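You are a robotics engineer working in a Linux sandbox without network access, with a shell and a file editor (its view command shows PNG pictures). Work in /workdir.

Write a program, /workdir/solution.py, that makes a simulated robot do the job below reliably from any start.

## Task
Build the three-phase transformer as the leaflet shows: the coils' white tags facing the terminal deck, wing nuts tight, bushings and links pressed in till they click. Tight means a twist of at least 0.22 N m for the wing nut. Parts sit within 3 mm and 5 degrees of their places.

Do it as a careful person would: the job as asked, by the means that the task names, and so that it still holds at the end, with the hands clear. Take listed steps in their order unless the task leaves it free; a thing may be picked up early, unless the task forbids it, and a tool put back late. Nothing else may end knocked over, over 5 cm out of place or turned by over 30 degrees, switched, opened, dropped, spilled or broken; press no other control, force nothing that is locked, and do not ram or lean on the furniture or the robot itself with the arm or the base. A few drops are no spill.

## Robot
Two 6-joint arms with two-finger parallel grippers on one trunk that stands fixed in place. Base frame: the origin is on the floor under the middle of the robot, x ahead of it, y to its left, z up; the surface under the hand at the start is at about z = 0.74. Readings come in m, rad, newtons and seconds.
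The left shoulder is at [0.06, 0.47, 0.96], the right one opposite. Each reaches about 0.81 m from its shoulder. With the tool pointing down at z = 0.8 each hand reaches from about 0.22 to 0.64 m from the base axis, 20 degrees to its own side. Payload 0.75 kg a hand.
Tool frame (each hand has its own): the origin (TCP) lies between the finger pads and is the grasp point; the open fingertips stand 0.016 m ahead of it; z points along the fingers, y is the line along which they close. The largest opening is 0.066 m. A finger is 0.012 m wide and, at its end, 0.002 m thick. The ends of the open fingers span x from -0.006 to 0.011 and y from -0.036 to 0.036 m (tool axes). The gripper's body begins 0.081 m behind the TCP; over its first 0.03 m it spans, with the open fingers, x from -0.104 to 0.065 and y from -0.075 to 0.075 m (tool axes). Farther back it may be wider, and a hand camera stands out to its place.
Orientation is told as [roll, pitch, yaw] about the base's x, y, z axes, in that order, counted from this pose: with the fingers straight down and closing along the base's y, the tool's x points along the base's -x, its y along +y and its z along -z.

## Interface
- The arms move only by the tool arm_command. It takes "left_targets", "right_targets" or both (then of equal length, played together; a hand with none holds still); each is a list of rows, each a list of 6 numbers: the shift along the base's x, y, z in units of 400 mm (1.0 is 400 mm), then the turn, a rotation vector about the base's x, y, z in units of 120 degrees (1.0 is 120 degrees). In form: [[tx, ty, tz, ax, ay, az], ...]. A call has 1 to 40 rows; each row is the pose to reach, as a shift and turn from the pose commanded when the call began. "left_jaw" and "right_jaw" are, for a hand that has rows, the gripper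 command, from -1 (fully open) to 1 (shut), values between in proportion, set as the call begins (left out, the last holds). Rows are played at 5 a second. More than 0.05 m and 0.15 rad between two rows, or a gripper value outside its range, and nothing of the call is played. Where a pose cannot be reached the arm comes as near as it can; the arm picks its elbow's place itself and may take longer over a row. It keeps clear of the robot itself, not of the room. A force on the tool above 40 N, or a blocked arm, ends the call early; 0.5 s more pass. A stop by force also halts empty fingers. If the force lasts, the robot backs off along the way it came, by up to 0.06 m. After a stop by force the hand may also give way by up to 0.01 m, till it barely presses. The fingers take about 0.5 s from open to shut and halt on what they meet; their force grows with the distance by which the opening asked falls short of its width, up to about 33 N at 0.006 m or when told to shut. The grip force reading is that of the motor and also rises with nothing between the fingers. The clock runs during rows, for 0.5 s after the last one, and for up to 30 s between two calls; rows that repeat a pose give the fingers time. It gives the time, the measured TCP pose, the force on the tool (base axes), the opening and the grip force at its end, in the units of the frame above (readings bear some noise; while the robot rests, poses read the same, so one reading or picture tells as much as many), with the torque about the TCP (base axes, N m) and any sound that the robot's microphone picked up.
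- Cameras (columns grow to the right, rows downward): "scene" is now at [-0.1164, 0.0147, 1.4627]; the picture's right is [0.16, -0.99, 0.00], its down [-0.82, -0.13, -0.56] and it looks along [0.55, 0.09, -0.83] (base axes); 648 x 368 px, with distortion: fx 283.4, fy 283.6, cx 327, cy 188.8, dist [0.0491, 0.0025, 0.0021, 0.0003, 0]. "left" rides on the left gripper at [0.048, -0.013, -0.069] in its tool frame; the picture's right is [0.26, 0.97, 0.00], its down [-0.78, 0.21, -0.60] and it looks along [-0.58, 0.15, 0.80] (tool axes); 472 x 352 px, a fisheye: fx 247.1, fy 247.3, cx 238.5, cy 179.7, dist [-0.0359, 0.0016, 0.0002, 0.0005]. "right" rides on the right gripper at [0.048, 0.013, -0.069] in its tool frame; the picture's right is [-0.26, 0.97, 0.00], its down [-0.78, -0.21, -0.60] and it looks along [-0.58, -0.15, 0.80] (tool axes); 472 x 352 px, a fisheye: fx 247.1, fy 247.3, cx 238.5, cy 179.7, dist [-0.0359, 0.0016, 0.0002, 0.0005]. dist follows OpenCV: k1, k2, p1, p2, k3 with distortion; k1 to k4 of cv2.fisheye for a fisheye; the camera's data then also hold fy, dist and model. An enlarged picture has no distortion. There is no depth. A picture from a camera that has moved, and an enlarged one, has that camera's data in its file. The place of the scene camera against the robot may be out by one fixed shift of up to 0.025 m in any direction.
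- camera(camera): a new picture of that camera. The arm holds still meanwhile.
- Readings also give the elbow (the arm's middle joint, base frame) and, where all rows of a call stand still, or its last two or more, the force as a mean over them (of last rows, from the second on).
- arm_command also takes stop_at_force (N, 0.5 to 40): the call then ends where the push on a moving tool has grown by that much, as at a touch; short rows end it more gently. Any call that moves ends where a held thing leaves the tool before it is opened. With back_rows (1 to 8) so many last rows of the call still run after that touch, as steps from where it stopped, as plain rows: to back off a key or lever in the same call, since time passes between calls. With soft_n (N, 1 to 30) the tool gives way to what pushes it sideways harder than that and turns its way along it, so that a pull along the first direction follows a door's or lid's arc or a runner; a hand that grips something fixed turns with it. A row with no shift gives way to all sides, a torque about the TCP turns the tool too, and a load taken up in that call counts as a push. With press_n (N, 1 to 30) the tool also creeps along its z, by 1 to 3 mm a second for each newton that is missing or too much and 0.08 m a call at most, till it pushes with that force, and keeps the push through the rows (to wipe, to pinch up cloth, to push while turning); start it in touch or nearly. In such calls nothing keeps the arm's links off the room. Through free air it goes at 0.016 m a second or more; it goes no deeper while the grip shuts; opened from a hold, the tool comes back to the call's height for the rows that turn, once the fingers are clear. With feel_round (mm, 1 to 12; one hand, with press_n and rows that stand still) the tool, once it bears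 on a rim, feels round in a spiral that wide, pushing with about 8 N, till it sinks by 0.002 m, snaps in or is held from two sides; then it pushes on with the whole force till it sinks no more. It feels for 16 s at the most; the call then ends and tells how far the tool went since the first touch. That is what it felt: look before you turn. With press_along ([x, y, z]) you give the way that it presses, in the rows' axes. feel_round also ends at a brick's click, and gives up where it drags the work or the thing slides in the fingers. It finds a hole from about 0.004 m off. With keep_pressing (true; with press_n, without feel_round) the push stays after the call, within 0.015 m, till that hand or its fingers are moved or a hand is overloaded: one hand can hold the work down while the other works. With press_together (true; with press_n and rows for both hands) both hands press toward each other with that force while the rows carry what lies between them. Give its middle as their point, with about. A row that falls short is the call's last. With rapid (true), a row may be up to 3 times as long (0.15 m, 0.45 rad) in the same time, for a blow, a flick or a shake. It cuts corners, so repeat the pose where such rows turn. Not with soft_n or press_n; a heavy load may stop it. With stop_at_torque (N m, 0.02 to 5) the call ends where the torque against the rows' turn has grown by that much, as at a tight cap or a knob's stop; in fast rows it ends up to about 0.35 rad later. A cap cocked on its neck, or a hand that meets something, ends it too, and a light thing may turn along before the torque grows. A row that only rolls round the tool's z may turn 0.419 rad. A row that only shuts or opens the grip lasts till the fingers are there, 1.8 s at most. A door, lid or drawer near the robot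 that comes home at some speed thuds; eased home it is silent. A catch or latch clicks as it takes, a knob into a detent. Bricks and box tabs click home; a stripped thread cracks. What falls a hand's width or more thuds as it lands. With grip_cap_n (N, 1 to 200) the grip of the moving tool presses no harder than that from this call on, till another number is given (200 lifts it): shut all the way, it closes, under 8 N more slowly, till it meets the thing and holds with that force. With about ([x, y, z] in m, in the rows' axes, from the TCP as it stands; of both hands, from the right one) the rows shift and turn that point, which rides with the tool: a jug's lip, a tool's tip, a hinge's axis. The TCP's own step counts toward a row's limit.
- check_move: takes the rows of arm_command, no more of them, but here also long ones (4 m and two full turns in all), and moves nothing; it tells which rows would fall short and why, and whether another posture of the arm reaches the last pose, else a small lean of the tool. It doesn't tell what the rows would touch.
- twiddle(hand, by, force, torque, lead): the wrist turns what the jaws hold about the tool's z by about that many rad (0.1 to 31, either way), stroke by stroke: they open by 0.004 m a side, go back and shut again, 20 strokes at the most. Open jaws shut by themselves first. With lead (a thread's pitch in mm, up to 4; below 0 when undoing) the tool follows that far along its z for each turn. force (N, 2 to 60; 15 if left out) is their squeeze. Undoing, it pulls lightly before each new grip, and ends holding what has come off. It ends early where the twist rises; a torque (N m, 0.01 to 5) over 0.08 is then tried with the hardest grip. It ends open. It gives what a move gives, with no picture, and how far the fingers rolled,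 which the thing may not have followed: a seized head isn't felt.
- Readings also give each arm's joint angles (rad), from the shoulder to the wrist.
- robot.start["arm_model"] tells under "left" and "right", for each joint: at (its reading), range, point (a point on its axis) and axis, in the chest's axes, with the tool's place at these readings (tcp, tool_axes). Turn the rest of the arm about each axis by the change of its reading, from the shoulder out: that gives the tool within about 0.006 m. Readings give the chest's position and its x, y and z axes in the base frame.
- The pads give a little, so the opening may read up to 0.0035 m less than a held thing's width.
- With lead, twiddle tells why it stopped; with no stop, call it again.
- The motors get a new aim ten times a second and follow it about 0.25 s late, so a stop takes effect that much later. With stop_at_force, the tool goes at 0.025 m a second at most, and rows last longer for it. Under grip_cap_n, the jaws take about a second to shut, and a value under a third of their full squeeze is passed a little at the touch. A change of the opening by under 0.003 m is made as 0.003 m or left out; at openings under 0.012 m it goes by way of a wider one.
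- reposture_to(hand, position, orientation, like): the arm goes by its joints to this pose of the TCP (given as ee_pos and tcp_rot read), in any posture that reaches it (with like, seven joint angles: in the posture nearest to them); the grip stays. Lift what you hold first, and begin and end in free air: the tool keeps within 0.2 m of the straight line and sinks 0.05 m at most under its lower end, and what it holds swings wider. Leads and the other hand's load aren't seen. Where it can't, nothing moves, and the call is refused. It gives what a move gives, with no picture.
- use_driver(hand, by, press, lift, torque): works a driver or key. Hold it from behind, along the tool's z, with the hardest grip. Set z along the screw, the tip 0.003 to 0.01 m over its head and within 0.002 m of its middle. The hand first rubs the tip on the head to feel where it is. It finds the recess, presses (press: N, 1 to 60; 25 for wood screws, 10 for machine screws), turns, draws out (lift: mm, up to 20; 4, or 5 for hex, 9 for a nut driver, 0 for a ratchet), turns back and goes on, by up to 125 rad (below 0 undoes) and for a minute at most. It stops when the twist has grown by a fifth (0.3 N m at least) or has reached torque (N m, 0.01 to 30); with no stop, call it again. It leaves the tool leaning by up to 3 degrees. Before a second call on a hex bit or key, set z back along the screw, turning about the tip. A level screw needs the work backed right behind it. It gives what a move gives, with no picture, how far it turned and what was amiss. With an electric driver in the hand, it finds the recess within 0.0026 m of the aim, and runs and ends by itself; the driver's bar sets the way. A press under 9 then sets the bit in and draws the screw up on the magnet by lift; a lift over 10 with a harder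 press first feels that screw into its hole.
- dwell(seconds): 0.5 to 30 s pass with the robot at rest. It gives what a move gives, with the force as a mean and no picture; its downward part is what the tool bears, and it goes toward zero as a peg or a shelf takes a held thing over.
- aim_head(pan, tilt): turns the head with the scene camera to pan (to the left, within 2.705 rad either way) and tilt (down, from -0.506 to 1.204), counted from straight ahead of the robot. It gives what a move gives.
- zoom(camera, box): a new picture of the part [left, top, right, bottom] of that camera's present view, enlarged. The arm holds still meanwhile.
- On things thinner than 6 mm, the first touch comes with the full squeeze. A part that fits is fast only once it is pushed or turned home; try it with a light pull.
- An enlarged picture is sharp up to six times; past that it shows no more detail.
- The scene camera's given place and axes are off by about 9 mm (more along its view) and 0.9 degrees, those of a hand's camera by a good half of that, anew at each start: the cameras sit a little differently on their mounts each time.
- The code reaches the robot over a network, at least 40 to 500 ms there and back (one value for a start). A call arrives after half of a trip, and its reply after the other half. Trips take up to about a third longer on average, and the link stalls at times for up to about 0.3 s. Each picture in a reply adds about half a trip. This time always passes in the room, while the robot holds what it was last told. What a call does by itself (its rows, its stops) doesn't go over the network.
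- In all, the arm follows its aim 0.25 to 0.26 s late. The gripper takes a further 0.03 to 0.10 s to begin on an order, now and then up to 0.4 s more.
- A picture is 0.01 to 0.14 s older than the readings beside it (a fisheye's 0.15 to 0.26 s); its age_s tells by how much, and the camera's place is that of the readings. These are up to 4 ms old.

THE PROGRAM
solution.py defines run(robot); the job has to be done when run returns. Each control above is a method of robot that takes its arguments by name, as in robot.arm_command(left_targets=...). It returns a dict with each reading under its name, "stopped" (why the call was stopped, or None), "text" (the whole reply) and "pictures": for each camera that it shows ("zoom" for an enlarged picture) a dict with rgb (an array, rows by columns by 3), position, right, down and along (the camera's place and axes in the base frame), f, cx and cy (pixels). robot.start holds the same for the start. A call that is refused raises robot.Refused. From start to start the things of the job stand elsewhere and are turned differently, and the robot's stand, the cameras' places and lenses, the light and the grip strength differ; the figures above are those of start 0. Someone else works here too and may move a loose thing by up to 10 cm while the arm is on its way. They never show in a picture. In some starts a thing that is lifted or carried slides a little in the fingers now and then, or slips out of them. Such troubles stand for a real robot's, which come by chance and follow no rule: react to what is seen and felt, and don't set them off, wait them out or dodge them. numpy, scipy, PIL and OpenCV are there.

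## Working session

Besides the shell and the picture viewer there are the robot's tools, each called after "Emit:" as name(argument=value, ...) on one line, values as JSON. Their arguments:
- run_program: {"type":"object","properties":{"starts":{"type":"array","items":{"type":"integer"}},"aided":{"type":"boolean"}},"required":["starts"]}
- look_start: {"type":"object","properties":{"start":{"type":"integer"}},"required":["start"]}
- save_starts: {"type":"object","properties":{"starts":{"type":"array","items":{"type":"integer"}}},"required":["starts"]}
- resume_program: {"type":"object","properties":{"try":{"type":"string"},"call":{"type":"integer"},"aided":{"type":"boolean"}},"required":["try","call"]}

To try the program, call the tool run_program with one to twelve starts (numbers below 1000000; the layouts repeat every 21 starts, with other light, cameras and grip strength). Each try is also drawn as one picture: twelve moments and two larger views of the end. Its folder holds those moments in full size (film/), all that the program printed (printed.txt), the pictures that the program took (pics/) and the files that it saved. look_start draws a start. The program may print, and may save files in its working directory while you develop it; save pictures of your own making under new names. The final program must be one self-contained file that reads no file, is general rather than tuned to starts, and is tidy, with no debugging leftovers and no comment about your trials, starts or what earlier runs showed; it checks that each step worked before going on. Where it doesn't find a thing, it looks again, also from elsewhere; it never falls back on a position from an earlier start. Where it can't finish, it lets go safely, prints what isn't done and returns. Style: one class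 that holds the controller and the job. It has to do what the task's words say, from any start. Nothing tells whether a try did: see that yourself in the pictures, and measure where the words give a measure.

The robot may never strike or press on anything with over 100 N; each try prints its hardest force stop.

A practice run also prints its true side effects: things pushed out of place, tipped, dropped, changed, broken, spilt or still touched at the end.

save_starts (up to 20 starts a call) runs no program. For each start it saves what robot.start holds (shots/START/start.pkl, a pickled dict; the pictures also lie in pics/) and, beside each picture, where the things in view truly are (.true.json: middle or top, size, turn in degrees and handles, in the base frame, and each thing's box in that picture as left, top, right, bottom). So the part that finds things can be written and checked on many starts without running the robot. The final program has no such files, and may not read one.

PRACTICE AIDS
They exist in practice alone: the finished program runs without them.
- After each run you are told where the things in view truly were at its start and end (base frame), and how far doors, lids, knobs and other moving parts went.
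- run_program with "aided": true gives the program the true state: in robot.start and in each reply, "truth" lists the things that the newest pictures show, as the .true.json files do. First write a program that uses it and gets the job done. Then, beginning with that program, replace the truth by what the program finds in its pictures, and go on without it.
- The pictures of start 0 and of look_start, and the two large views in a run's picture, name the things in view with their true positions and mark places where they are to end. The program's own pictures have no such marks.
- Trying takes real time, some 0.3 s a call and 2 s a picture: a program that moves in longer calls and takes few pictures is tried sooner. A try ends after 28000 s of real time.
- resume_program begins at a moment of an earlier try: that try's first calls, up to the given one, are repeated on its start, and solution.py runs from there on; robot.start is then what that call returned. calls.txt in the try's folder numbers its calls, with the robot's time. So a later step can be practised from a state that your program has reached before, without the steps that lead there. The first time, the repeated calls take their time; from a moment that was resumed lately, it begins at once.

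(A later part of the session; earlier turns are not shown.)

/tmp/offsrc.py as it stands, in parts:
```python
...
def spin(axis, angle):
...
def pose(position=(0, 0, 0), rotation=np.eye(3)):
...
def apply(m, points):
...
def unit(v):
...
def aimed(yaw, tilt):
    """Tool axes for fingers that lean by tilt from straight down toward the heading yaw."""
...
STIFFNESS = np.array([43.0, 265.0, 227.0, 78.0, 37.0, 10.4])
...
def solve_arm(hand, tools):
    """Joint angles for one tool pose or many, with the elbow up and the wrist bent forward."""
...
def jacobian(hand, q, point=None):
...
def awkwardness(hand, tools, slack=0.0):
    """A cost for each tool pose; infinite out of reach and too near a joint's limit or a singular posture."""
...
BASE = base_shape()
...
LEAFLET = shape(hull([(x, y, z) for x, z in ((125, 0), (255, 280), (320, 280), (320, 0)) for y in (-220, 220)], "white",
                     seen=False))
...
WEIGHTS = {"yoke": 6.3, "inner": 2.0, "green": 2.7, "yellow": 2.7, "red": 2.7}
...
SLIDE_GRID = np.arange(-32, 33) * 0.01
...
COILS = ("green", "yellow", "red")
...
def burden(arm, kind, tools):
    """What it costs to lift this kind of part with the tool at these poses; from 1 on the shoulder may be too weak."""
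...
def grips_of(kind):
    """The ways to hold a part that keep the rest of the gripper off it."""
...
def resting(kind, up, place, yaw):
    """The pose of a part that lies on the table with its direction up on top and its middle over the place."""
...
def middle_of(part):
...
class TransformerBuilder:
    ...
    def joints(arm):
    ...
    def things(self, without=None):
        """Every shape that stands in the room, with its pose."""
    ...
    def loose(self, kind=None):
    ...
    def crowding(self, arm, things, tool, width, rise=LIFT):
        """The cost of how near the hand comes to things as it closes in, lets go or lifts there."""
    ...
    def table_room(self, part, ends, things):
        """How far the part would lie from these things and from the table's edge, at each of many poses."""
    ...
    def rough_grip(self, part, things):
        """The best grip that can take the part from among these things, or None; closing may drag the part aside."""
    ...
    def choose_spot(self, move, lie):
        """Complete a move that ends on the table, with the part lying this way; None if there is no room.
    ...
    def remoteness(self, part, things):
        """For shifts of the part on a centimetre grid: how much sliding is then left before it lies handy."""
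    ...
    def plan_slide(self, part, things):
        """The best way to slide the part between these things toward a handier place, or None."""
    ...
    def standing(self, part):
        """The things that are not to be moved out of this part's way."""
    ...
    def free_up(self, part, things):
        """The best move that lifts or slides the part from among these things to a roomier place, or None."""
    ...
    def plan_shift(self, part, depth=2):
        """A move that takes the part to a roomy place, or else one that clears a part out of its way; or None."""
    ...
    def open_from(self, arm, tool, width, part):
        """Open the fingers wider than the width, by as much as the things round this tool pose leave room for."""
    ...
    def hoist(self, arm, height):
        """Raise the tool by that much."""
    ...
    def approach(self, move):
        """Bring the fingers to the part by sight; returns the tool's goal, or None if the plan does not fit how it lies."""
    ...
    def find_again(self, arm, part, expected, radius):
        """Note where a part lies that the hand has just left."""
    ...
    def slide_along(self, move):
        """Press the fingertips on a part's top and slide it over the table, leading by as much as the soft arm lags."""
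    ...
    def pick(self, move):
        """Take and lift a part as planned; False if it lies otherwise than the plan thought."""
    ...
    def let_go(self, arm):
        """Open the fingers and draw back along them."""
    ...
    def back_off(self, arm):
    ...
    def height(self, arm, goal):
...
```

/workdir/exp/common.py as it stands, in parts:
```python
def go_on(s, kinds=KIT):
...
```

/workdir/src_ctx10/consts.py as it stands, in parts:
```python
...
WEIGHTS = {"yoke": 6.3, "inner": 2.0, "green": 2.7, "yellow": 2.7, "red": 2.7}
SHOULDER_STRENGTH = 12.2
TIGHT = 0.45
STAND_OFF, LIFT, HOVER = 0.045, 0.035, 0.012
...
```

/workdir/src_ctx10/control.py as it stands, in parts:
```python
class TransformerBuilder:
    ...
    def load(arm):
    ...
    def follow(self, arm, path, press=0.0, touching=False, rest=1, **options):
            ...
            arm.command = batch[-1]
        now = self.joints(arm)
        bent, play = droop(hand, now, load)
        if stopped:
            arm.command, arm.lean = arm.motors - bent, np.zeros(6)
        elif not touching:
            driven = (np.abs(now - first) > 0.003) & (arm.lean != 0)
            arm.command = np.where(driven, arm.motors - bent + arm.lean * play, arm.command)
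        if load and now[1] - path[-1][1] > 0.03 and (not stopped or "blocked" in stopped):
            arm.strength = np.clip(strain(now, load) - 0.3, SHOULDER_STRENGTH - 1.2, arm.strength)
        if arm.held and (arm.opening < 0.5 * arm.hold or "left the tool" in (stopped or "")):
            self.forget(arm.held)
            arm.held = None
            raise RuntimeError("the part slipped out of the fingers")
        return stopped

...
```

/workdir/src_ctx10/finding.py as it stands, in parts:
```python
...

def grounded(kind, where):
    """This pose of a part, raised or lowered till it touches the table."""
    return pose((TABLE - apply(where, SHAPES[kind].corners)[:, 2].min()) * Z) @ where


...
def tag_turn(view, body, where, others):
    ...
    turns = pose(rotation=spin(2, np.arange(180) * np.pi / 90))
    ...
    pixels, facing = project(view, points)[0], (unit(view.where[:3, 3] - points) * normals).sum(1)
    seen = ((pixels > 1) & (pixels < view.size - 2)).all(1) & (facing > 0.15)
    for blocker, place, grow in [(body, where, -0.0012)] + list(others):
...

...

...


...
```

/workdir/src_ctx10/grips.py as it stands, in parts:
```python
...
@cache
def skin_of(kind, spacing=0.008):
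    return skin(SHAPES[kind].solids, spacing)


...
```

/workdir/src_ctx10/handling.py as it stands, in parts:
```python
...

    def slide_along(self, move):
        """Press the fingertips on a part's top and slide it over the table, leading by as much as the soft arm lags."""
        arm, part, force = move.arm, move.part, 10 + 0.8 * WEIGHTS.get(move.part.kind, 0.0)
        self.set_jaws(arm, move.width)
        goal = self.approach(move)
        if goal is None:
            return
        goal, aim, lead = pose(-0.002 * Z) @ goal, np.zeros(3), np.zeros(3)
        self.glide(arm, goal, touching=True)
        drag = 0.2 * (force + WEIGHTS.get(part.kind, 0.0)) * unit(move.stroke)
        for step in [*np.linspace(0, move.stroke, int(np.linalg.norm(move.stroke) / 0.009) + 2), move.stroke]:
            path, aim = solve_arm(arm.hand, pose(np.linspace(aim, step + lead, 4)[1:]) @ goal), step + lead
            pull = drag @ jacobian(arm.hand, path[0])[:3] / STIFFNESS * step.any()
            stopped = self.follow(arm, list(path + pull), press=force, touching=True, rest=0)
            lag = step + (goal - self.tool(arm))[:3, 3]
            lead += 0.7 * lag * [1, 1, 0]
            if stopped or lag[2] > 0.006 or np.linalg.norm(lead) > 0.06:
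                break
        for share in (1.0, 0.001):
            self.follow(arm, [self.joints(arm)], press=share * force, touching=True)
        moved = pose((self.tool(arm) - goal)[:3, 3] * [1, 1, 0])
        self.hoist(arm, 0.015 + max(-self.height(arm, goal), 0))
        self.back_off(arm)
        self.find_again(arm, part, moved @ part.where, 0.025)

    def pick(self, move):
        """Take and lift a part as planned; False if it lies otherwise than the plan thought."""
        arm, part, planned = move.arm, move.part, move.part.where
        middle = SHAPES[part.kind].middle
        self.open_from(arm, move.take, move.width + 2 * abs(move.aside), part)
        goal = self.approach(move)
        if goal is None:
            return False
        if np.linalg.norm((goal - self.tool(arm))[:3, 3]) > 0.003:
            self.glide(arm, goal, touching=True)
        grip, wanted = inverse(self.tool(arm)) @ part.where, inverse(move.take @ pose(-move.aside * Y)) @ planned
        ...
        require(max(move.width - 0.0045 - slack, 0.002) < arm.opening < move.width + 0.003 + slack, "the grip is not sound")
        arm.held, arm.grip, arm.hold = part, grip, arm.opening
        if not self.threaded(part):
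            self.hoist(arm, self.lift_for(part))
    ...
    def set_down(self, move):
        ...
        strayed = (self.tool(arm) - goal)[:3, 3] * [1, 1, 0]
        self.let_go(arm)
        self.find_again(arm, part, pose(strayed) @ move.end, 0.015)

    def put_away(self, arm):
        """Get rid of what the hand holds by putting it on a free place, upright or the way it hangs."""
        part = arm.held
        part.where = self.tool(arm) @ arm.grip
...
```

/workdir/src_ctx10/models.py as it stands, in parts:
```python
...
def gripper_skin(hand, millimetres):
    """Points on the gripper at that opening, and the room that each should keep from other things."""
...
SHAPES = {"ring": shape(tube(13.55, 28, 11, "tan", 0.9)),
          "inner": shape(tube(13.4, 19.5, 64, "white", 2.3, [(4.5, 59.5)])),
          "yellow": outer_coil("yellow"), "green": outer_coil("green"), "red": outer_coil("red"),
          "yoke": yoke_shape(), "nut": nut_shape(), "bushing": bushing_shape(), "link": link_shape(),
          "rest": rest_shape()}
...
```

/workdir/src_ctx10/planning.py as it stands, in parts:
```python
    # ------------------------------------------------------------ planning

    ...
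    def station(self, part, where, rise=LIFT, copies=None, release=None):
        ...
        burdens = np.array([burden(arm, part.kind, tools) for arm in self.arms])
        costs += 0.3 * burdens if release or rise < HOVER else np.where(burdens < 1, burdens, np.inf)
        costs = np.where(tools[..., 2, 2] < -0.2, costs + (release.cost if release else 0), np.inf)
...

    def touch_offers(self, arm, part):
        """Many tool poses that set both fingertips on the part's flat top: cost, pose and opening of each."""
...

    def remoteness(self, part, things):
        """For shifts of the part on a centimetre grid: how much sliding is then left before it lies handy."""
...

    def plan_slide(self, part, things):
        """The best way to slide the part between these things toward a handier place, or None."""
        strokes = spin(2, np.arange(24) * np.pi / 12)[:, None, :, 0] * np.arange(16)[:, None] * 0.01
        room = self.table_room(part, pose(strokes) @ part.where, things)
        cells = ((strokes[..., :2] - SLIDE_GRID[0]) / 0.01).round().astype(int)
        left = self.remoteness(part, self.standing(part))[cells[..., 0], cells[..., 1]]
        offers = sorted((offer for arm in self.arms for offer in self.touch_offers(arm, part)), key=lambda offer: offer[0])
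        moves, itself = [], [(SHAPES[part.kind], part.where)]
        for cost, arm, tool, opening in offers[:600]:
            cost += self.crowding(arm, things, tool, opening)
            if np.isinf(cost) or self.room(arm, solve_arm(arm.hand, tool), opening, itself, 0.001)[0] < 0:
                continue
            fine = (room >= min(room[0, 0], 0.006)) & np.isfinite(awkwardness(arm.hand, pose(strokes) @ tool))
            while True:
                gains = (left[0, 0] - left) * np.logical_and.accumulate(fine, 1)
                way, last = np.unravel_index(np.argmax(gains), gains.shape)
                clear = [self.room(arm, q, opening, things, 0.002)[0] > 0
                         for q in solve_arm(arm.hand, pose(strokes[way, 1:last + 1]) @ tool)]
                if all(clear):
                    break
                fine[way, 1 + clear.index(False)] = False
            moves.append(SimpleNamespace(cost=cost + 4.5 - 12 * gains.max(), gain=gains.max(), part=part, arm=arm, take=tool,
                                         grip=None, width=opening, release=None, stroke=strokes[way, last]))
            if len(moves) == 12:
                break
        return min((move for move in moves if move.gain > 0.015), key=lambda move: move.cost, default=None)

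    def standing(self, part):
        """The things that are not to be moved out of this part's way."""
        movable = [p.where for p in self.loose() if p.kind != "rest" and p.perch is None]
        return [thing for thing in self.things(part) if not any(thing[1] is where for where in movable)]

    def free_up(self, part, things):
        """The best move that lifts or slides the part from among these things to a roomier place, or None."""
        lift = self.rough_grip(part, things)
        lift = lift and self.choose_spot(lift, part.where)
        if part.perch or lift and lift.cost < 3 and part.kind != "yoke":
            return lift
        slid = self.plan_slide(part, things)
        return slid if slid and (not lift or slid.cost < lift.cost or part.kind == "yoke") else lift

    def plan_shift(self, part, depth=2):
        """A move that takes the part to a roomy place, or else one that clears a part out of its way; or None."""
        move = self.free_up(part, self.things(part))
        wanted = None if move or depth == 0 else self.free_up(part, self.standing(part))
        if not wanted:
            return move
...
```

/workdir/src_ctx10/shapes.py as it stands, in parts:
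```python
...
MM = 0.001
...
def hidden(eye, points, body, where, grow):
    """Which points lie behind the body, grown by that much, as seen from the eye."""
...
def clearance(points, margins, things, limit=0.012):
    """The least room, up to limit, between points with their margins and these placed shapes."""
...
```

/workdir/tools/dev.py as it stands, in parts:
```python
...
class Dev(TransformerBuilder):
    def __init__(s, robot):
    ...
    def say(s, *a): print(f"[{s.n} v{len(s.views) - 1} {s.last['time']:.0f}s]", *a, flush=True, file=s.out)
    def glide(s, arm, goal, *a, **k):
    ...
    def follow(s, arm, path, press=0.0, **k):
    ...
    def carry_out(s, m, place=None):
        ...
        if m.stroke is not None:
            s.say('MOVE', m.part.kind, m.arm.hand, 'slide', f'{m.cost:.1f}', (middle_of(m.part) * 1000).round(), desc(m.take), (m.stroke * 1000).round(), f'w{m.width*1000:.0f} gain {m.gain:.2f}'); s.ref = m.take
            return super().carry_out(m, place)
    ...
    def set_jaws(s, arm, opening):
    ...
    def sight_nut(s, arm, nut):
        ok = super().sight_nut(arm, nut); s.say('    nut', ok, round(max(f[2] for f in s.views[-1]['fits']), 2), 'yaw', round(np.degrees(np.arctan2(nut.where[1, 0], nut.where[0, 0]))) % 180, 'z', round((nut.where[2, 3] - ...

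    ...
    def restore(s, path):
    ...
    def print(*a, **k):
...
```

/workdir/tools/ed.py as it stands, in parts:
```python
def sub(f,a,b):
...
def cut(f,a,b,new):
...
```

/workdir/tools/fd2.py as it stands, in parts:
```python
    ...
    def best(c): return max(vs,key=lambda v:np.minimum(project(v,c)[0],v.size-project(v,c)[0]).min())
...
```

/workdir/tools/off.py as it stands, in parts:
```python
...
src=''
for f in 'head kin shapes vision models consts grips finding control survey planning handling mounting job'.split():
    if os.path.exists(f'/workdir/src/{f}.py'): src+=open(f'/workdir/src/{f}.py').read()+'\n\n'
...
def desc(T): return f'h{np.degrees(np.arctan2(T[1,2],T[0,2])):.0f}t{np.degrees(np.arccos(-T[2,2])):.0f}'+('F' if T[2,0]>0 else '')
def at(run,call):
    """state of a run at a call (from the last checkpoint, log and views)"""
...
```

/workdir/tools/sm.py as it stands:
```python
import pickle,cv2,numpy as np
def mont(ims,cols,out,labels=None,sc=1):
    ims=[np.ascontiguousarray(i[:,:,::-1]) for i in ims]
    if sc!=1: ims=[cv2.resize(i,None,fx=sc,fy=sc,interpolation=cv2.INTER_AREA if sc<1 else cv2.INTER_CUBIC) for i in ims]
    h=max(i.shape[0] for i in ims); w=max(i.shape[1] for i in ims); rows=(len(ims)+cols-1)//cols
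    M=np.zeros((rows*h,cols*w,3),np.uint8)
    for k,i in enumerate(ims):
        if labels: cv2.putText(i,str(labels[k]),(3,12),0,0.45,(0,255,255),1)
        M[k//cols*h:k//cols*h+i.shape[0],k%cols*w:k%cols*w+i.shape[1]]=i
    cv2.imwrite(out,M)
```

```bash
cd /workdir/tools && cat ed.py && cat > e_.py <<'E'
from ed import *
sub('finding', "& (facing > 0.15)", "& (facing > np.where(normals @ where[:3, 2] > 0.5, 0.25, 0.45))")
sub('control', "if load and now[1] - path[-1][1] > 0.03 and (not stopped or \"blocked\" in stopped):",
    "if load and (\"blocked\" in stopped if stopped else now[1] - path[-1][1] > 0.03):")
sub('grips', "@cache\ndef skin_of", '''@cache
def hooks_of(kind):
    """Tool poses in a hollow part's frame that put the fingertips well down its bore, and the opening for each."""
    found, top = [], SHAPES[kind].corners[:, 2].max()
    for tilt in np.radians(np.arange(-65, 70, 5)):
        for depth, opening, ahead in product((15, 11, 8), (16, 4), (0, 5, 10)):
            tool = pose((np.sign(tilt) * ahead * MM, 0, top - depth * MM), aimed(0, tilt)) @ pose((-0.0025, 0, -0.016))
            if clearance(apply(tool, gripper_skin("right", opening)[0]), 0.002, [(SHAPES[kind], pose())]) > 0:
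                found.append((tool, opening * MM, 0.1 * (15 - depth)))
                break
    tools, widths, costs = map(np.array, zip(*found))
    return SimpleNamespace(tools=tools, widths=widths, costs=costs)


@cache
def skin_of''')
cut('planning', "    def touch_offers", "    def remoteness", '''    def pressing_offers(self, arm, part):
        """Many tool poses that set both fingertips on the part's flat top: cost, pose and opening of each."""
        body, middle, count = SHAPES[part.kind], middle_of(part), 60000
        corners = apply(part.where, body.corners)
        spots = self.random.uniform(corners.min(0), corners.max(0), (count, 3))
        spots[:, 2] = corners[:, 2].max()
        yaw, tilt, openings = self.random.uniform((-np.pi, -1.2, 0.004), (np.pi, 1.2, 0.045), (count, 3)).T
        axes = aimed(yaw, tilt)
        edges = np.where(tilt[:, None] > 0, (0.0075, 0, 0.016), (-0.0025, 0, 0.016))
        tools = pose(spots + 0.002 * Z - np.einsum("nij,nj->ni", axes, edges), axes)
        costs = awkwardness(arm.hand, tools) + 40 * np.linalg.norm((spots - middle)[:, :2], axis=1) - 15 * openings
        costs += 8 * np.maximum(np.abs(tilt) - 0.7, 0) + 2
        good, margin = np.nonzero(np.isfinite(costs))[0], 0.007 if part.kind == "yoke" else 0.003
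        for side, probe in product((-0.5, 0.5), (X, -X, Y, -Y)):
            tips = spots[good] + side * openings[good, None] * axes[good, :, 1] + margin * probe - 0.0015 * Z
            good = good[hidden(middle + 5 * Z, tips, body, part.where, 0.0)]
        return zip(costs[good], tools[good], openings[good])

    @staticmethod
    def hooking_offers(arm, part):
        """Tool poses that put the fingertips into an upright coil: cost, pose and opening of each."""
        if part.kind not in COILS + ("inner",) or abs(part.where[2, 2]) < 0.9:
            return []
        hooks, turns = hooks_of(part.kind), np.arange(72) * np.pi / 36
        tools = pose(middle_of(part) - SHAPES[part.kind].middle[2] * Z, spin(2, turns))[:, None] @ hooks.tools
        costs = awkwardness(arm.hand, tools) + hooks.costs
        return zip(costs.ravel(), tools.reshape(-1, 4, 4), np.tile(hooks.widths, len(turns)))

    @staticmethod
    def towing_offers(arm, part):
        """Tool poses that grip the yoke anywhere along its length: cost, pose and width of each."""
        if part.kind != "yoke" or abs(part.where[2, 2]) < 0.9:
            return []
        grips, along = grips_of("yoke"), np.arange(-6, 7) * 0.012
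        tools = (resting("yoke", Z, middle_of(part), np.arctan2(part.where[1, 0], part.where[0, 0]))
                 @ pose(np.outer(along, X))[:, None] @ grips.tools)
        costs = awkwardness(arm.hand, tools) + 12 * np.abs(along)[:, None] + 3 * np.maximum(0.6 + tools[..., 2, 2], 0)
        return zip(costs.ravel(), tools.reshape(-1, 4, 4), np.tile(grips.widths, len(along)))

''')
cut('planning', "    def plan_slide", "    def standing", '''    def plan_slide(self, part, things):
        """The best way to slide the part between these things toward a handier place, or None."""
        strokes = spin(2, np.arange(24) * np.pi / 12)[:, None, :, 0] * np.arange(16)[:, None] * 0.01
        room = self.table_room(part, pose(strokes) @ part.where, things)
        cells = ((strokes[..., :2] - SLIDE_GRID[0]) / 0.01).round().astype(int)
        left = self.remoteness(part, self.standing(part))[cells[..., 0], cells[..., 1]]
        moves, itself = [], [(SHAPES[part.kind], part.where)]
        for way, source in (("tow", self.towing_offers), ("hook", self.hooking_offers), ("press", self.pressing_offers)):
            offers = sorted(((*offer, arm) for arm in self.arms for offer in source(arm, part) if offer[0] < np.inf),
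                            key=lambda offer: offer[0])
            enough = len(moves) + 12
            for cost, tool, opening, arm in offers[:600]:
                cost += self.crowding(arm, things, tool, opening)
                wide = opening + 0.008 * (way == "tow")
                if np.isinf(cost) or self.room(arm, solve_arm(arm.hand, tool), wide, itself, 0.001)[0] < 0:
                    continue
                fine = (room >= min(room[0, 0], 0.006)) & np.isfinite(awkwardness(arm.hand, pose(strokes) @ tool))
                fine[:, 9:] &= way != "press"
                while True:
                    gains = (left[0, 0] - left) * np.logical_and.accumulate(fine, 1)
                    heading, last = np.unravel_index(np.argmax(gains), gains.shape)
                    clear = [self.room(arm, q, wide, things, 0.002)[0] > 0
                             for q in solve_arm(arm.hand, pose(strokes[heading, 1:last + 1]) @ tool)]
                    if all(clear):
                        break
                    fine[heading, 1 + clear.index(False)] = False
                moves.append(SimpleNamespace(cost=cost + 3.5 - 12 * gains.max(), gain=gains.max(), part=part, arm=arm,
                                             take=tool, grip=None, width=opening, release=None, way=way,
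                                             stroke=strokes[heading, last]))
                if len(moves) == enough:
                    break
        return min((move for move in moves if move.gain > 0.015), key=lambda move: move.cost, default=None)

''')
cut('planning', "    def free_up", "    def plan_shift", '''    def free_up(self, part, things):
        """The best move that lifts or slides the part from among these things to a roomier place, or None."""
        lift = self.rough_grip(part, things)
        lies = [part.where]
        if part.kind == "yoke" and abs(part.where[2, 2]) < 0.7:
            lies = [part.where @ pose(rotation=spin(0, angle)) for angle in (0.9, -0.9)]
        lift = lift and next(filter(None, (self.choose_spot(lift, lie) for lie in lies)), None)
        heavy = lift and (part.kind == "yoke" and len(lies) == 1 or burden(lift.arm, part.kind, lift.take) > LIFTABLE)
        if part.perch or lift and lift.cost < 3 and not heavy:
            return lift
        slid = self.plan_slide(part, things)
        return slid if slid and (not lift or slid.cost < lift.cost or heavy) else lift

''')
sub('planning', "np.where(burdens < 1, burdens, np.inf)", "np.where(burdens < LIFTABLE, burdens, np.inf)")
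sub('consts', "SHOULDER_STRENGTH = 12.2\n", "SHOULDER_STRENGTH, LIFTABLE = 12.2, 0.75\n")
cut('handling', "    def slide_along", "    def pick(", '''    def slide_along(self, move):
        """Slide a part over the table, leading by as much as the soft arm lags."""
        arm, part, weight = move.arm, move.part, WEIGHTS.get(move.part.kind, 0.0)
        force = (10 + 0.8 * weight) * (move.way == "press")
        if move.way == "tow":
            self.open_from(arm, move.take, move.width, part)
        else:
            self.set_jaws(arm, move.width)
        goal = self.approach(move)
        if goal is None:
            return
        if force:
            goal = pose(-0.002 * Z) @ goal
        self.glide(arm, goal, touching=True)
        if move.way == "tow":
            self.set_jaws(arm, 0.0)
        aim, lead, drag = np.zeros(3), np.zeros(3), 0.2 * (force + weight) * unit(move.stroke)
        for step in [*np.linspace(0, move.stroke, int(np.linalg.norm(move.stroke) / 0.009) + 2), move.stroke]:
            path, aim = solve_arm(arm.hand, pose(np.linspace(aim, step + lead, 4)[1:]) @ goal), step + lead
            pull = drag @ jacobian(arm.hand, path[0])[:3] / STIFFNESS * step.any()
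            stopped = self.follow(arm, list(path + pull), press=force, touching=True, rest=0)
            lag = step + (goal - self.tool(arm))[:3, 3]
            lead += 0.7 * lag * [1, 1, 0]
            if stopped or abs(lag[2]) > 0.007 or np.linalg.norm(lead) > 0.06:
                break
        for share in (1.0, 0.0):
            self.follow(arm, [self.joints(arm)], press=share * force + 0.01, touching=True)
        moved = pose((self.tool(arm) - goal)[:3, 3] * [1, 1, 0])
        if move.way == "tow":
            self.set_jaws(arm, move.width + 0.01)
        self.hoist(arm, 0.025 + max(-self.height(arm, goal), 0))
        self.back_off(arm)
        self.find_again(arm, part, moved @ part.where, 0.025)

''')
sub('handling', '''        arm.held, arm.grip, arm.hold = part, grip, arm.opening
''', '''        if part.kind == "yoke" and (arm.opening < 0.022) == (abs(part.where[2, 2]) > 0.7):
            part.where = resting("yoke", Y if arm.opening < 0.022 else Z, middle_of(part), heading_of(part.where))
            raise RuntimeError("by its width it lies on another face than was thought")
        arm.held, arm.grip, arm.hold = part, grip, arm.opening
''')
sub('handling', '''        self.let_go(arm)
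        self.find_again(arm, part, pose(strayed) @ move.end, 0.015)
''', '''        self.let_go(arm)
        end = move.end
        if part.kind == "yoke" and 0.4 < abs(end[2, 2]) < 0.9:
            end = resting("yoke", Z, apply(end, SHAPES["yoke"].middle), heading_of(end))
        self.find_again(arm, part, pose(strayed) @ end, 0.015)
''')
sub('planning', "np.arctan2(part.where[1, 0], part.where[0, 0]))\n                 @", "heading_of(part.where))\n                 @")
sub('mounting', "np.arctan2(nut.where[1, 0], nut.where[0, 0])", "heading_of(nut.where)")
sub('finding', "def grounded(", '''def heading_of(where):
    return np.arctan2(where[1, 0], where[0, 0])


def grounded(''')
E
python e_.py; grep -n "def clearance" -A16 ../src/shapes.py; grep -n "def yoke_shape" -A10 ../src/models.py; grep -n "def gripper_skin" -A16 ../src/models.py; sed -i "s/m.arm.hand, 'slide', /m.arm.hand, 'slide', m.way, /" dev.py
```

```text
def sub(f,a,b):
    f='/workdir/'+(f if '/' in f else 'src/'+f); s=open(f).read(); assert s.count(a)==1,(f,a,s.count(a)); open(f,'w').write(s.replace(a,b))
def cut(f,a,b,new):
    f='/workdir/'+(f if '/' in f else 'src/'+f); s=open(f).read(); i=s.index(a); j=s.index(b,i) if b else len(s); open(f,'w').write(s[:i]+new+s[j:])
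137:def clearance(points, margins, things, limit=0.012):
138-    """The least room, up to limit, between points with their margins and these placed shapes."""
139-    least, low, high = limit, points.min(0), points.max(0)
140-    for body, where, *_ in things:
141-        middle, span = apply(where, body.middle), body.reach + limit + margins.max()
142-        if np.linalg.norm(middle - np.clip(middle, low, high)) > span:
143-            continue
144-        close = ((points - middle) ** 2).sum(1) < span ** 2
145-        local, spare = apply(inverse(where), points[close]), margins[close]
146-        boxed = np.abs(local[:, None] - body.middles) - body.halves < (limit + spare)[:, None, None]
147-        point, solid = np.nonzero(boxed.all(2))
148-        planes = body.planes[solid]
149-        gaps = (np.einsum("nkc,nc->nk", planes[:, :, :3], local[point]) + planes[:, :, 3]).max(1) - spare[point]
150-        least = gaps.min(initial=least)
151-    return least
62:def yoke_shape():
63-    return shape(box((-81, 81), (-12, 12), (0, 21), "grey", sharp=True),
64-                 *[box((x - 6.5, x + 6.5), (-6.5, 6.5), (20.9, 21.1), "white", step=2) for x in (-PITCH, PITCH)])
65-
66-
67-def rest_shape():
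68-    return shape(box((-52, 52), (-23, 23), (0, 4.5), "tan"),
69-                 *[box((x - 9, x + 9), (-14, 14), (4.5, 22), "tan", step=6) for x in (-27, 27)])
70-
71-
72-def finger_pieces(opening):
99:def gripper_skin(hand, millimetres):
100-    """Points on the gripper at that opening, and the room that each should keep from other things."""
101-    pieces = finger_pieces(millimetres * MM)
102-    groups = [(pieces[::2], 0.003, 0.001), (pieces[1::2], 0.007, 0.003), (palm_pieces(hand), 0.011, 0.005)]
103-    points = [skin([s for p in group for s in p.solids], spacing) for group, spacing, _ in groups]
104-    return np.vstack(points), np.concatenate([np.full(len(p), g[2]) for p, g in zip(points, groups)])
105-
106-
107-BASE = base_shape()
108-SHAPES = {"ring": shape(tube(13.55, 28, 11, "tan", 0.9)),
109-          "inner": shape(tube(13.4, 19.5, 64, "white", 2.3, [(4.5, 59.5)])),
110-          "yellow": outer_coil("yellow"), "green": outer_coil("green"), "red": outer_coil("red"),
111-          "yoke": yoke_shape(), "nut": nut_shape(), "bushing": bushing_shape(), "link": link_shape(),
112-          "rest": rest_shape()}
113-PLATFORM = (shape(box((-300, 170), (-700, 700), (700, 840), "dark", seen=False)), pose())
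114-LEAFLET = shape(hull([(x, y, z) for x, z in ((125, 0), (255, 280), (320, 280), (320, 0)) for y in (-220, 220)], "white",
115-                     seen=False))Traceback (most recent call last):
  File "/workdir/tools/e_.py", line 2, in <module>
    sub('finding', "& (facing > 0.15)", "& (facing > np.where(normals @ where[:3, 2] > 0.5, 0.25, 0.45))")
    ~~~^^^^^^^^^^^^^^^^^^^^^^^^^^^^^^^^^^^^^^^^^^^^^^^^^^^^^^^^^^^^^^^^^^^^^^^^^^^^^^^^^^^^^^^^^^^^^^^^^^^
  File "/workdir/tools/ed.py", line 2, in sub
    f='/workdir/'+(f if '/' in f else 'src/'+f); s=open(f).read(); assert s.count(a)==1,(f,a,s.count(a)); open(f,'w').write(s.replace(a,b))
                                                   ~~~~^^^
FileNotFoundError: [Errno 2] No such file or directory: '/workdir/src/finding'
```

```bash
cd /workdir/tools && cat > ed.py <<'E'
def path(f): return '/workdir/'+(f if '/' in f else 'src/'+f+('' if f.endswith('.py') else '.py'))
def sub(f,a,b):
    f=path(f); s=open(f).read(); assert s.count(a)==1,(f,a,s.count(a)); open(f,'w').write(s.replace(a,b))
def cut(f,a,b,new):
    f=path(f); s=open(f).read(); i=s.index(a); j=s.index(b,i) if b else len(s); open(f,'w').write(s[:i]+new+s[j:])
E
python - <<'E'
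s=open('e_.py').read()
s=s.replace('''            if clearance(apply(tool, gripper_skin("right", opening)[0]), 0.002, [(SHAPES[kind], pose())]) > 0:''','''            points, margins = gripper_skin("right", opening)
            if clearance(apply(tool, points), margins, [(SHAPES[kind], pose())]) > 0.001:''')
open('e_.py','w').write(s)
E
python e_.py && python - <<'E' 2>&1 | tail -30
from off import *
for k in ('red','inner'):
    h=hooks_of(k); print(k,[(desc(t),round(w*1000),round(15-c*10)) for t,w,c in zip(h.tools,h.widths,h.costs)])
def show(n): return n and (n.part.kind,round(n.cost,1),n.arm.hand,desc(n.take),getattr(n,'way','lift'),n.stroke,round(n.width*1000), n.stroke is None and desc(n.put))
for run,call,kind in (('027_start0',58,'red'),('027_start0',76,'red'),('027_start0',401,'red'),('027_start6',302,'green'),('027_start5',247,'yellow'),('027_start6',59,'yoke'),('027_start6',481,'yoke'),('027_start6',517,'yoke'),('027_start6',551,'yoke'),('027_start6',800,'yoke')):
    s=at(run,call); p=s.loose(kind)[0]; t=time.time()
    print(run,call,show(s.plan_shift(p)),round(time.time()-t))
E
```

```text
red [('h180t40F', 4, 8), ('h180t35F', 4, 8), ('h180t30F', 4, 11), ('h180t25F', 4, 15), ('h180t20F', 4, 15), ('h180t15F', 4, 15), ('h180t10F', 4, 15), ('h180t5F', 4, 15), ('h0t0', 16, 15), ('h0t5', 16, 15), ('h0t10', 4, 15), ('h0t15', 4, 15), ('h0t20', 4, 15), ('h0t25', 4, 15), ('h0t30', 4, 15), ('h0t35', 4, 11), ('h0t40', 4, 11), ('h0t45', 4, 8)]
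inner [('h0t0', 4, 8), ('h0t5', 4, 8), ('h0t10', 4, 8), ('h0t20', 4, 8)]
027_start0 58 ('red', np.float64(7.8), 'left', 'h-53t47F', 'press', array([0.013, 0.048, 0.   ]), 15, False) 13
027_start0 76 ('red', np.float64(9.9), 'left', 'h-56t68', 'press', array([0.  , 0.08, 0.  ]), 9, False) 14
027_start0 401 None 31
027_start6 302 ('green', np.float64(4.8), 'left', 'h-12t39', 'press', array([-0.057,  0.057,  0.   ]), 41, False) 4
027_start5 247 ('yellow', np.float64(2.1), 'left', 'h-20t30', 'hook', array([-0.106,  0.106,  0.   ]), 4, False) 4
027_start6 59 ('yoke', np.float64(4.5), 'right', 'h11t35F', 'press', array([-0.008, -0.029,  0.   ]), 40, False) 1
027_start6 481 ('yoke', np.float64(6.4), 'right', 'h50t26F', 'press', array([-0.04 , -0.069,  0.   ]), 4, False) 1
027_start6 517 ('yoke', np.float64(1.7), 'right', 'h-90t5F', 'tow', array([-0.  , -0.15,  0.  ]), 24, False) 2
027_start6 551 ('yoke', np.float64(1.9), 'right', 'h-92t5F', 'tow', array([-0.13,  0.  ,  0.  ]), 24, False) 2
027_start6 800 ('yoke', np.float64(0.5), 'left', 'h39t31F', 'lift', None, 21, 'h-155t54F') 2
```

```bash
cd /workdir/tools
cat > e_.py <<'E'
from ed import *
sub('grips', "np.radians(np.arange(-65, 70, 5)):\n        for depth, opening, ahead in product((15, 11, 8), (16, 4), (0, 5, 10)):",
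    "np.radians(np.arange(-70, 75, 5)):\n        for depth, opening, ahead in product((14, 10, 7, 4, 1), (16, 4), (0, 5, 10, 14)):")
sub('grips', "margins, [(SHAPES[kind], pose())]) > 0.001:", "margins, [(SHAPES[kind], pose())]) > 0.0002:")
sub('grips', "0.1 * (15 - depth)", "0.1 * (14 - depth)")
sub('handling', '''force = (10 + 0.8 * weight) * (move.way == "press")''', '''force, sink = {"tow": (0.0, 0.008), "hook": (4.0, 0.018), "press": (10 + 0.8 * weight, 0.006)}[move.way]''')
sub('handling', "if stopped or abs(lag[2]) > 0.007 or", "if stopped or not -0.008 < lag[2] < sink or")
E
python e_.py && python - <<'E' 2>&1 | tail -30
from off import *
for k in ('red','inner'):
    h=hooks_of(k); print(k,[(desc(t)[-3:],round(w*1000),round(14-c*10)) for t,w,c in zip(h.tools,h.widths,h.costs)])
def show(n): return n and (n.part.kind,round(float(n.cost),1),n.arm.hand,desc(n.take),getattr(n,'way','lift'),n.stroke,round(n.width*1000), n.stroke is None and desc(n.put))
for run,call,kind in (('027_start0',58,'red'),('027_start0',76,'red'),('027_start0',401,'red'),('027_start6',302,'green'),('027_start5',247,'yellow')):
    s=at(run,call); p=s.loose(kind)[0]; t=time.time()
    print(run,call,show(s.plan_shift(p)),round(time.time()-t))
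    if kind=='red':
        for a in s.arms:
            o=sorted([o for o in s.hooking_offers(a,p) if o[0]<np.inf],key=lambda o:o[0])
            print('   ',a.hand,len(o),[(desc(t),round(float(c),1),round(float(s.crowding(a,s.things(p),t,w)),1)) for c,t,w in o if s.crowding(a,s.things(p),t,w)<9][:6])
E
```

```text
red [('55F', 4, 1), ('50F', 4, 4), ('45F', 4, 7), ('40F', 4, 7), ('35F', 4, 10), ('30F', 4, 14), ('25F', 4, 14), ('20F', 4, 14), ('15F', 16, 14), ('10F', 16, 14), ('t5F', 16, 14), ('0t0', 16, 14), ('0t5', 16, 14), ('t10', 16, 14), ('t15', 16, 14), ('t20', 4, 14), ('t25', 4, 14), ('t30', 4, 14), ('t35', 4, 14), ('t40', 4, 14), ('t45', 4, 10), ('t50', 4, 7), ('t55', 4, 4), ('t60', 16, 1)]
inner [('45F', 4, 1), ('40F', 4, 1), ('35F', 4, 1), ('30F', 4, 4), ('25F', 4, 4), ('20F', 4, 7), ('15F', 4, 10), ('10F', 4, 10), ('t5F', 4, 7), ('0t0', 4, 10), ('0t5', 4, 10), ('t10', 4, 7), ('t15', 4, 10), ('t20', 4, 10), ('t25', 4, 7), ('t30', 4, 7), ('t35', 4, 4), ('t40', 4, 1), ('t45', 4, 1), ('t50', 4, 1), ('t55', 4, 1)]
027_start0 58 ('red', 7.8, 'left', 'h-53t47F', 'press', array([0.013, 0.048, 0.   ]), 15, False) 12
    left 0 []
    right 22 []
027_start0 76 ('red', 9.9, 'left', 'h-56t68', 'press', array([0.  , 0.08, 0.  ]), 9, False) 13
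    left 0 []
    right 25 []
027_start0 401 None 30
    left 0 []
    right 25 []
027_start6 302 ('green', 2.5, 'left', 'h-25t55', 'hook', array([-0.106,  0.106,  0.   ]), 4, False) 4
027_start5 247 ('yellow', 1.8, 'left', 'h-25t35', 'hook', array([-0.106,  0.106,  0.   ]), 4, False) 4
```

```bash
cd /workdir/tools && cat > e_.py <<'E'
from ed import *
cut('grips', "@cache\ndef hooks_of", "@cache\ndef skin_of", '''@cache
def hooks_of(kind):
    """Tool poses in a hollow part's frame that put both fingertips, or the upper one, down its bore."""
    found, top = [], SHAPES[kind].corners[:, 2].max()
    hands = [(roll, 8, 0) for roll in (0, np.pi)] + [(side * np.pi / 2, 50, side * 26) for side in (1, -1)]
    for tilt, (roll, opening, tip), ahead in product(np.radians(np.arange(0, 70, 5)), hands, (-10, -5, 0, 7, 14)):
        points, margins = gripper_skin("right", opening)
        for depth in (14, 10, 7, 4):
            tool = (pose((ahead * MM, 0, top - depth * MM), aimed(0, tilt) @ spin(2, roll))
                    @ pose(np.array([-2.5, -tip, -16]) * MM))
            if clearance(apply(tool, points), margins, [(SHAPES[kind], pose())]) > 0.0002:
                found.append((tool, opening * MM, 0.15 * (14 - depth)))
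                break
    tools, widths, costs = map(np.array, zip(*found))
    return SimpleNamespace(tools=tools, widths=widths, costs=costs)


''')
E
python e_.py && python - <<'E' 2>&1 | tail -30
from off import *
for k in ('red','inner'):
    t=time.time(); h=hooks_of(k); print(k,len(h.tools),time.time()-t,[(desc(t)[-3:],round(w*1000),round(14-c/.15),round(apply(t,(0.0025,0,0.016))[2]*1000)) for t,w,c in zip(h.tools,h.widths,h.costs) if w>0.02 and -t[2,2]<0.7][:24])
def show(n): return n and (n.part.kind,round(float(n.cost),1),n.arm.hand,desc(n.take),getattr(n,'way','lift'),n.stroke,round(n.width*1000), n.stroke is None and desc(n.put))
for run,call,kind in (('027_start0',58,'red'),('027_start0',76,'red'),('027_start0',401,'red'),('027_start6',302,'green')):
    s=at(run,call); p=s.loose(kind)[0]; t=time.time()
    print(run,call,show(s.plan_shift(p)),round(time.time()-t))
    if kind=='red':
        for a in s.arms:
            o=sorted([o for o in s.hooking_offers(a,p) if o[0]<np.inf],key=lambda o:o[0])
            print('   ',a.hand,len(o),[(desc(t),round(w*1000),round(float(c),1),round(float(s.crowding(a,s.things(p),t,w)),1)) for c,t,w in o if s.crowding(a,s.things(p),t,w)<9][:6])
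E
```

```text
red 176 0.46906018257141113 [('t50', 50, 4, 32), ('t50', 50, 10, 26), ('t50', 50, 10, 26), ('t50', 50, 4, 32), ('t50', 50, 10, 26), ('t50', 50, 10, 26), ('t55', 50, 4, 31), ('t55', 50, 7, 28), ('t55', 50, 4, 31), ('t55', 50, 7, 28), ('t60', 50, 7, 27), ('t60', 50, 7, 27)]
inner 89 0.5100851058959961 [('t50', 50, 4, 40), ('t50', 50, 4, 40), ('t50', 50, 10, 34), ('t50', 50, 4, 40), ('t50', 50, 4, 40), ('t50', 50, 10, 34), ('t55', 50, 4, 39), ('t55', 50, 7, 36), ('t55', 50, 4, 39), ('t55', 50, 7, 36), ('t60', 50, 4, 37), ('t60', 50, 4, 37)]
027_start0 58 ('red', 7.8, 'left', 'h-53t47F', 'press', array([0.013, 0.048, 0.   ]), 15, False) 13
    left 50 []
    right 228 []
027_start0 76 ('red', 9.9, 'left', 'h-56t68', 'press', array([0.  , 0.08, 0.  ]), 9, False) 14
    left 64 []
    right 240 []
027_start0 401 None 31
    left 64 []
    right 240 []
027_start6 302 ('green', 1.1, 'left', 'h-25t45', 'hook', array([-0.106,  0.106,  0.   ]), 50, False) 4
```

```bash
cd /workdir/tools && python - <<'E' 2>&1 | tail -30
from off import *
s=at('027_start0',76); p=s.loose('red')[0]; th=s.things(p)
names=lambda b:[n for n,x in list(SHAPES.items())+[('base',BASE),('leaflet',LEAFLET)] if x is b]
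a=[a for a in s.arms if a.hand=='left'][0]
o=sorted([o for o in s.hooking_offers(a,p) if o[0]<np.inf],key=lambda o:o[0])
for c,t,w in o[::3]:
    r=[]
    for stop in (t, t@pose(-0.045*Z), pose(0.035*Z)@t):
        q=solve_arm('left',stop); g=[(round(s.room(a,q,w,[x],0.02)[0]*1000),names(x[0])) for x in th]
        r.append((min(g),round(s.room(a,q,w,[],0.02)[1]*1000),round(float(awkwardness('left',stop,0.05)),1)))
    print(desc(t),round(t[2,1],1),round(t[0,0],1),round(w*1000),round(c,1),r)
E
```

```text
h-35t50 -0.8 -0.6 50 1.3 [((-7, ['base']), 6, 0.7), ((6, ['base']), 35, inf), ((2, ['base']), 41, 0.3)]
h-40t50 -0.8 -0.6 50 1.3 [((-3, ['base']), 6, 0.7), ((11, ['base']), 35, inf), ((7, ['base']), 41, 0.3)]
h-35t50 0.8 0.6 50 1.3 [((-5, ['base']), 6, 0.7), ((6, ['base']), 35, 0.6), ((7, ['base']), 41, 0.3)]
h-50t50 -0.8 -0.8 50 1.3 [((-3, ['base']), 6, 0.7), ((16, ['inner']), 35, 0.5), ((11, ['base']), 41, 0.2)]
h-35t45 -0.7 -0.6 50 1.3 [((-11, ['base']), 9, 0.7), ((7, ['base']), 41, 0.3), ((-2, ['base']), 44, 0.2)]
h-40t45 -0.7 -0.6 50 1.4 [((-2, ['base']), 12, 0.3), ((15, ['base']), 44, 0.4), ((7, ['base']), 47, 0.0)]
h-35t45 0.7 0.6 50 1.4 [((-5, ['base']), 9, 0.8), ((6, ['base']), 41, 0.3), ((8, ['base']), 44, 0.2)]
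h-45t45 -0.7 -0.7 50 1.4 [((-1, ['base']), 12, 0.4), ((20, []), 44, 0.3), ((13, ['base']), 47, 0.0)]
h-35t50 -0.8 -0.6 50 1.4 [((-12, ['base']), 6, 0.8), ((3, ['base']), 35, 0.6), ((-3, ['base']), 41, 0.3)]
h-45t50 -0.8 -0.7 50 1.5 [((-3, ['base']), 6, 0.9), ((12, ['base']), 35, 0.6), ((9, ['base']), 41, 0.3)]
h-30t45 0.7 0.5 50 1.6 [((-5, ['base']), 12, 0.5), ((3, ['base']), 44, 0.2), ((4, ['base']), 47, 0.1)]
h-55t45 0.7 0.8 50 1.8 [((1, ['base']), 12, 0.8), ((20, []), 44, 0.1), ((16, ['base']), 47, 0.2)]
h-50t55 -0.8 -0.8 50 1.9 [((-3, ['base']), 6, 0.8), ((9, ['inner']), 32, 0.8), ((11, ['base']), 41, 0.5)]
h-55t55 -0.8 -0.8 50 1.9 [((-2, ['base']), 6, 0.9), ((13, ['inner']), 32, 0.5), ((11, ['base']), 41, 0.3)]
h-30t50 0.8 0.5 50 1.9 [((-7, ['base']), 12, 0.4), ((3, ['base']), 41, 0.5), ((2, ['base']), 47, 0.2)]
h-55t50 0.8 0.8 50 1.9 [((0, ['base']), 12, 0.4), ((17, ['inner']), 41, 0.4), ((16, ['base']), 47, 0.1)]
h-45t50 0.8 0.7 50 2.0 [((-1, ['base']), 12, 0.5), ((19, ['base']), 41, inf), ((14, ['base']), 47, 0.4)]
h-55t50 -0.8 -0.8 50 2.0 [((1, ['base']), 12, 0.5), ((17, ['inner']), 41, 0.3), ((16, ['base']), 47, 0.1)]
h-55t60 -0.9 -0.8 50 2.1 [((-6, ['base']), 3, 1.1), ((9, ['base']), 26, 0.6), ((11, ['base']), 38, 0.5)]
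h-55t55 -0.8 -0.8 50 2.1 [((-2, ['base']), 9, 0.6), ((9, ['inner']), 35, 0.5), ((13, ['base']), 44, 0.3)]
h-20t50 -0.8 -0.3 50 2.2 [((-7, ['base']), 12, 0.7), ((-6, ['base']), 41, 0.4), ((-6, ['base']), 47, 0.1)]
h-25t55 -0.8 -0.4 50 2.2 [((-7, ['base']), 9, 0.7), ((1, ['base']), 35, inf), ((0, ['base']), 44, 0.4)]
```

```bash
cd /workdir/tools && cat > e_.py <<'E'
from ed import *
sub('grips', "    hands = [(roll, 8, 0) for roll in (0, np.pi)] + [(side * np.pi / 2, 50, side * 26) for side in (1, -1)]\n",
"""    hands = [(0, 8, 0), (np.pi, 8, 0)] + [(side * np.pi / 2, opening, side * (opening / 2 + 1))
                                          for side in (1, -1) for opening in (32, 40, 50)]
""")
sub('planning', """                cost += self.crowding(arm, things, tool, opening)
                wide = opening + 0.008 * (way == "tow")
""", """                wide = opening + 0.008 * (way == "tow")
                cost += self.crowding(arm, things, tool, max(wide - 0.008, 0))
""")
E
python e_.py && python - <<'E' 2>&1 | tail -30
from off import *
def show(n): return n and (n.part.kind,round(float(n.cost),1),n.arm.hand,desc(n.take),getattr(n,'way','lift'),n.stroke,round(n.width*1000), n.stroke is None and desc(n.put))
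for run,call,kind in (('027_start0',58,'red'),('027_start0',76,'red'),('027_start0',401,'red'),('027_start6',302,'green')):
    s=at(run,call); p=s.loose(kind)[0]; t=time.time()
    print(run,call,show(s.plan_shift(p)),round(time.time()-t))
    if kind=='red':
        for a in s.arms:
            o=sorted([o for o in s.hooking_offers(a,p) if o[0]<np.inf],key=lambda o:o[0])
            print('   ',a.hand,len(o),[(desc(t),round(w*1000),round(float(c),1),round(float(s.crowding(a,s.things(p),t,w-0.008)),1)) for c,t,w in o if s.crowding(a,s.things(p),t,w-.008)<9][:6])
E
```

```text
027_start0 58 ('red', 6.8, 'left', 'h-45t45', 'hook', array([0.  , 0.02, 0.  ]), 40, False) 14
    left 108 [('h-45t45', 40, 1.6, 2.0), ('h-45t45', 40, 1.6, 2.1), ('h-50t45', 40, 1.7, 1.0), ('h-45t45', 32, 1.7, 2.1), ('h-50t45', 40, 1.8, 1.9), ('h-50t50', 40, 2.0, 1.4)]
    right 436 []
027_start0 76 ('red', 5.1, 'left', 'h-50t45', 'hook', array([0.  , 0.08, 0.  ]), 40, False) 15
    left 128 [('h-50t50', 40, 1.3, 1.3), ('h-50t50', 40, 1.4, 1.1), ('h-45t45', 40, 1.5, 2.0), ('h-50t45', 50, 1.6, 2.1), ('h-45t45', 40, 1.6, 2.0), ('h-50t45', 40, 1.7, 0.4)]
    right 456 []
027_start0 401 ('red', 4.3, 'left', 'h-55t50', 'hook', array([0.  , 0.15, 0.  ]), 40, False) 16
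    left 128 [('h-55t45', 50, 1.8, 2.1), ('h-55t50', 50, 1.9, 2.4), ('h-50t50', 40, 1.9, 2.1), ('h-55t50', 40, 2.0, 1.8), ('h-55t50', 50, 2.0, 1.6), ('h-55t50', 32, 2.1, 1.7)]
    right 456 []
027_start6 302 ('green', 1.1, 'left', 'h-25t45', 'hook', array([-0.106,  0.106,  0.   ]), 50, False) 4
```

```bash
cd /workdir && cat exp/common.py | cut -c1-200; sed -n '/^def run/,$p' tools/dev.py; for x in "0 401" "6 517" "6 800" "6 302"; do set -- $x; ls runs/027_start$1/ckpt_$2.pkl; grep -m1 "^\[$2 " runs/027_start$1/say.txt | cut -c1-60; grep -E "^ *$2[ :.]" runs/027_start$1/calls.txt | cut -c1-100; done
```

```text
def go_on(s, kinds=KIT):
    for place in s.open_seats(kinds): s.fill(place)
    for arm in s.arms: s.park(arm)
def run(robot):
    global print
    import builtins
    job = Dev(robot); plain = builtins.print

    def print(*a, **k):
        if 'file' not in k: job.say('TROUBLE', *a)
        plain(*a, **k)
    try:
        experiment(job)
    except Exception:
        import traceback; job.say('CRASH', traceback.format_exc()[-700:]); raise
    finally:
        job.finish()


def desc(T): return f'h{np.degrees(np.arctan2(T[1,2],T[0,2])):.0f}t{np.degrees(np.arccos(-T[2,2])):.0f}'+('F' if T[2,0]>0 else '')
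runs/027_start0/ckpt_401.pkl
[401 v139 847s] SURVEY missing []
401 879.8 s zoom
runs/027_start6/ckpt_517.pkl
[517 v155 964s]    part yoke 0.74/244 [ 9.1 27.1  0.4] [-0.1
517 964.3 s zoom
runs/027_start6/ckpt_800.pkl
[800 v254 1306s] SURVEY missing []
800 1309.9 s zoom
runs/027_start6/ckpt_302.pkl
[302 v84 595s] INSPECT inner True 0.66 [ 0.3 -0.3  1. ] [ 0.
302 594.8 s zoom
```

```bash
cd /workdir && cat >> exp/common.py <<'E'


def pick_up(s, cases):
    """cases: (run, call, job); the one whose logged picture at that call matches robot.start is restored and run"""
    pic = s.robot.start['pictures']['zoom']; best = []
    for run, call, job in cases:
        if run.split('_')[1] != os.getcwd().split('_')[1]: continue
        v = [v for v in pickle.load(open(f'/workdir/runs/{run}/views.pkl', 'rb')) if v['n'] == call][0]
        best.append((np.abs(np.array(v['centre']) - (pic['cx'], pic['cy'])).sum() + abs(v['f'] - pic['f']).sum(), run, call, job))
    _, run, call, job = min(best, key=lambda b: b[0]); s.restore(f'{run}/ckpt_{call}.pkl'); s.say('RESUMED', run, call); job()
E
cat > exp/e11.py <<'E'
def experiment(s):
    pick_up(s, [('027_start0', 401, lambda: go_on(s, ['red'])), ('027_start6', 517, lambda: go_on(s, ['yoke'])),
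                ('027_start6', 800, lambda: go_on(s, ['yoke'])), ('027_start6', 302, lambda: go_on(s, ['green']))])
E
grep -n "def __init__" -A3 tools/dev.py | head; grep -n "take_readings(robot.start)\|robot.start" src/control.py; ./build.sh exp/e11.py; ls runs | tail -3; grep -c . solution.py
```

```text
20:    def __init__(s, robot):
21-        s.out = open('say.txt', 'w'); s.n = 0; s.log = []; s.views = []; s.last = robot.start; s.t0 = time.time()
22-        super().__init__(robot)
23-
9:        self.lenses = robot.start["pictures"]
25:        self.take_readings(robot.start)
027_start3
027_start5
027_start6
2018
```

```bash
cd /workdir && python - <<'E'
s=open('tools/dev.py').read()
s=s.replace("""        super().__init__(robot)
""","""        if 'left_ee_pos' in robot.start: super().__init__(robot)
        else: s.robot, s.troubles, s.last = robot, (RuntimeError, robot.Refused), dict(time=0)
""",1)
open('tools/dev.py','w').write(s)
s=open('exp/common.py').read()
s=s.replace(" + abs(v['f'] - pic['f']).sum()","")
open('exp/common.py','w').write(s)
E
grep -n "def make_view" -A8 src/vision.py; ./build.sh exp/e11.py
```

```text
52:def make_view(picture, where, gains):
53-    rgb = (picture["rgb"] / 255.0 * gains).astype(np.float32)
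54-    return SimpleNamespace(rgb=rgb, where=where, f=picture["f"], centre=np.array([picture["cx"], picture["cy"]]) - 0.5,
55-                           size=np.array(rgb.shape[1::-1]), blurred={})
56-
57-
58-def smoothed(view, sigma):
59-    if sigma not in view.blurred:
60-        view.blurred[sigma] = cv2.GaussianBlur(view.rgb, (0, 0), sigma)
```

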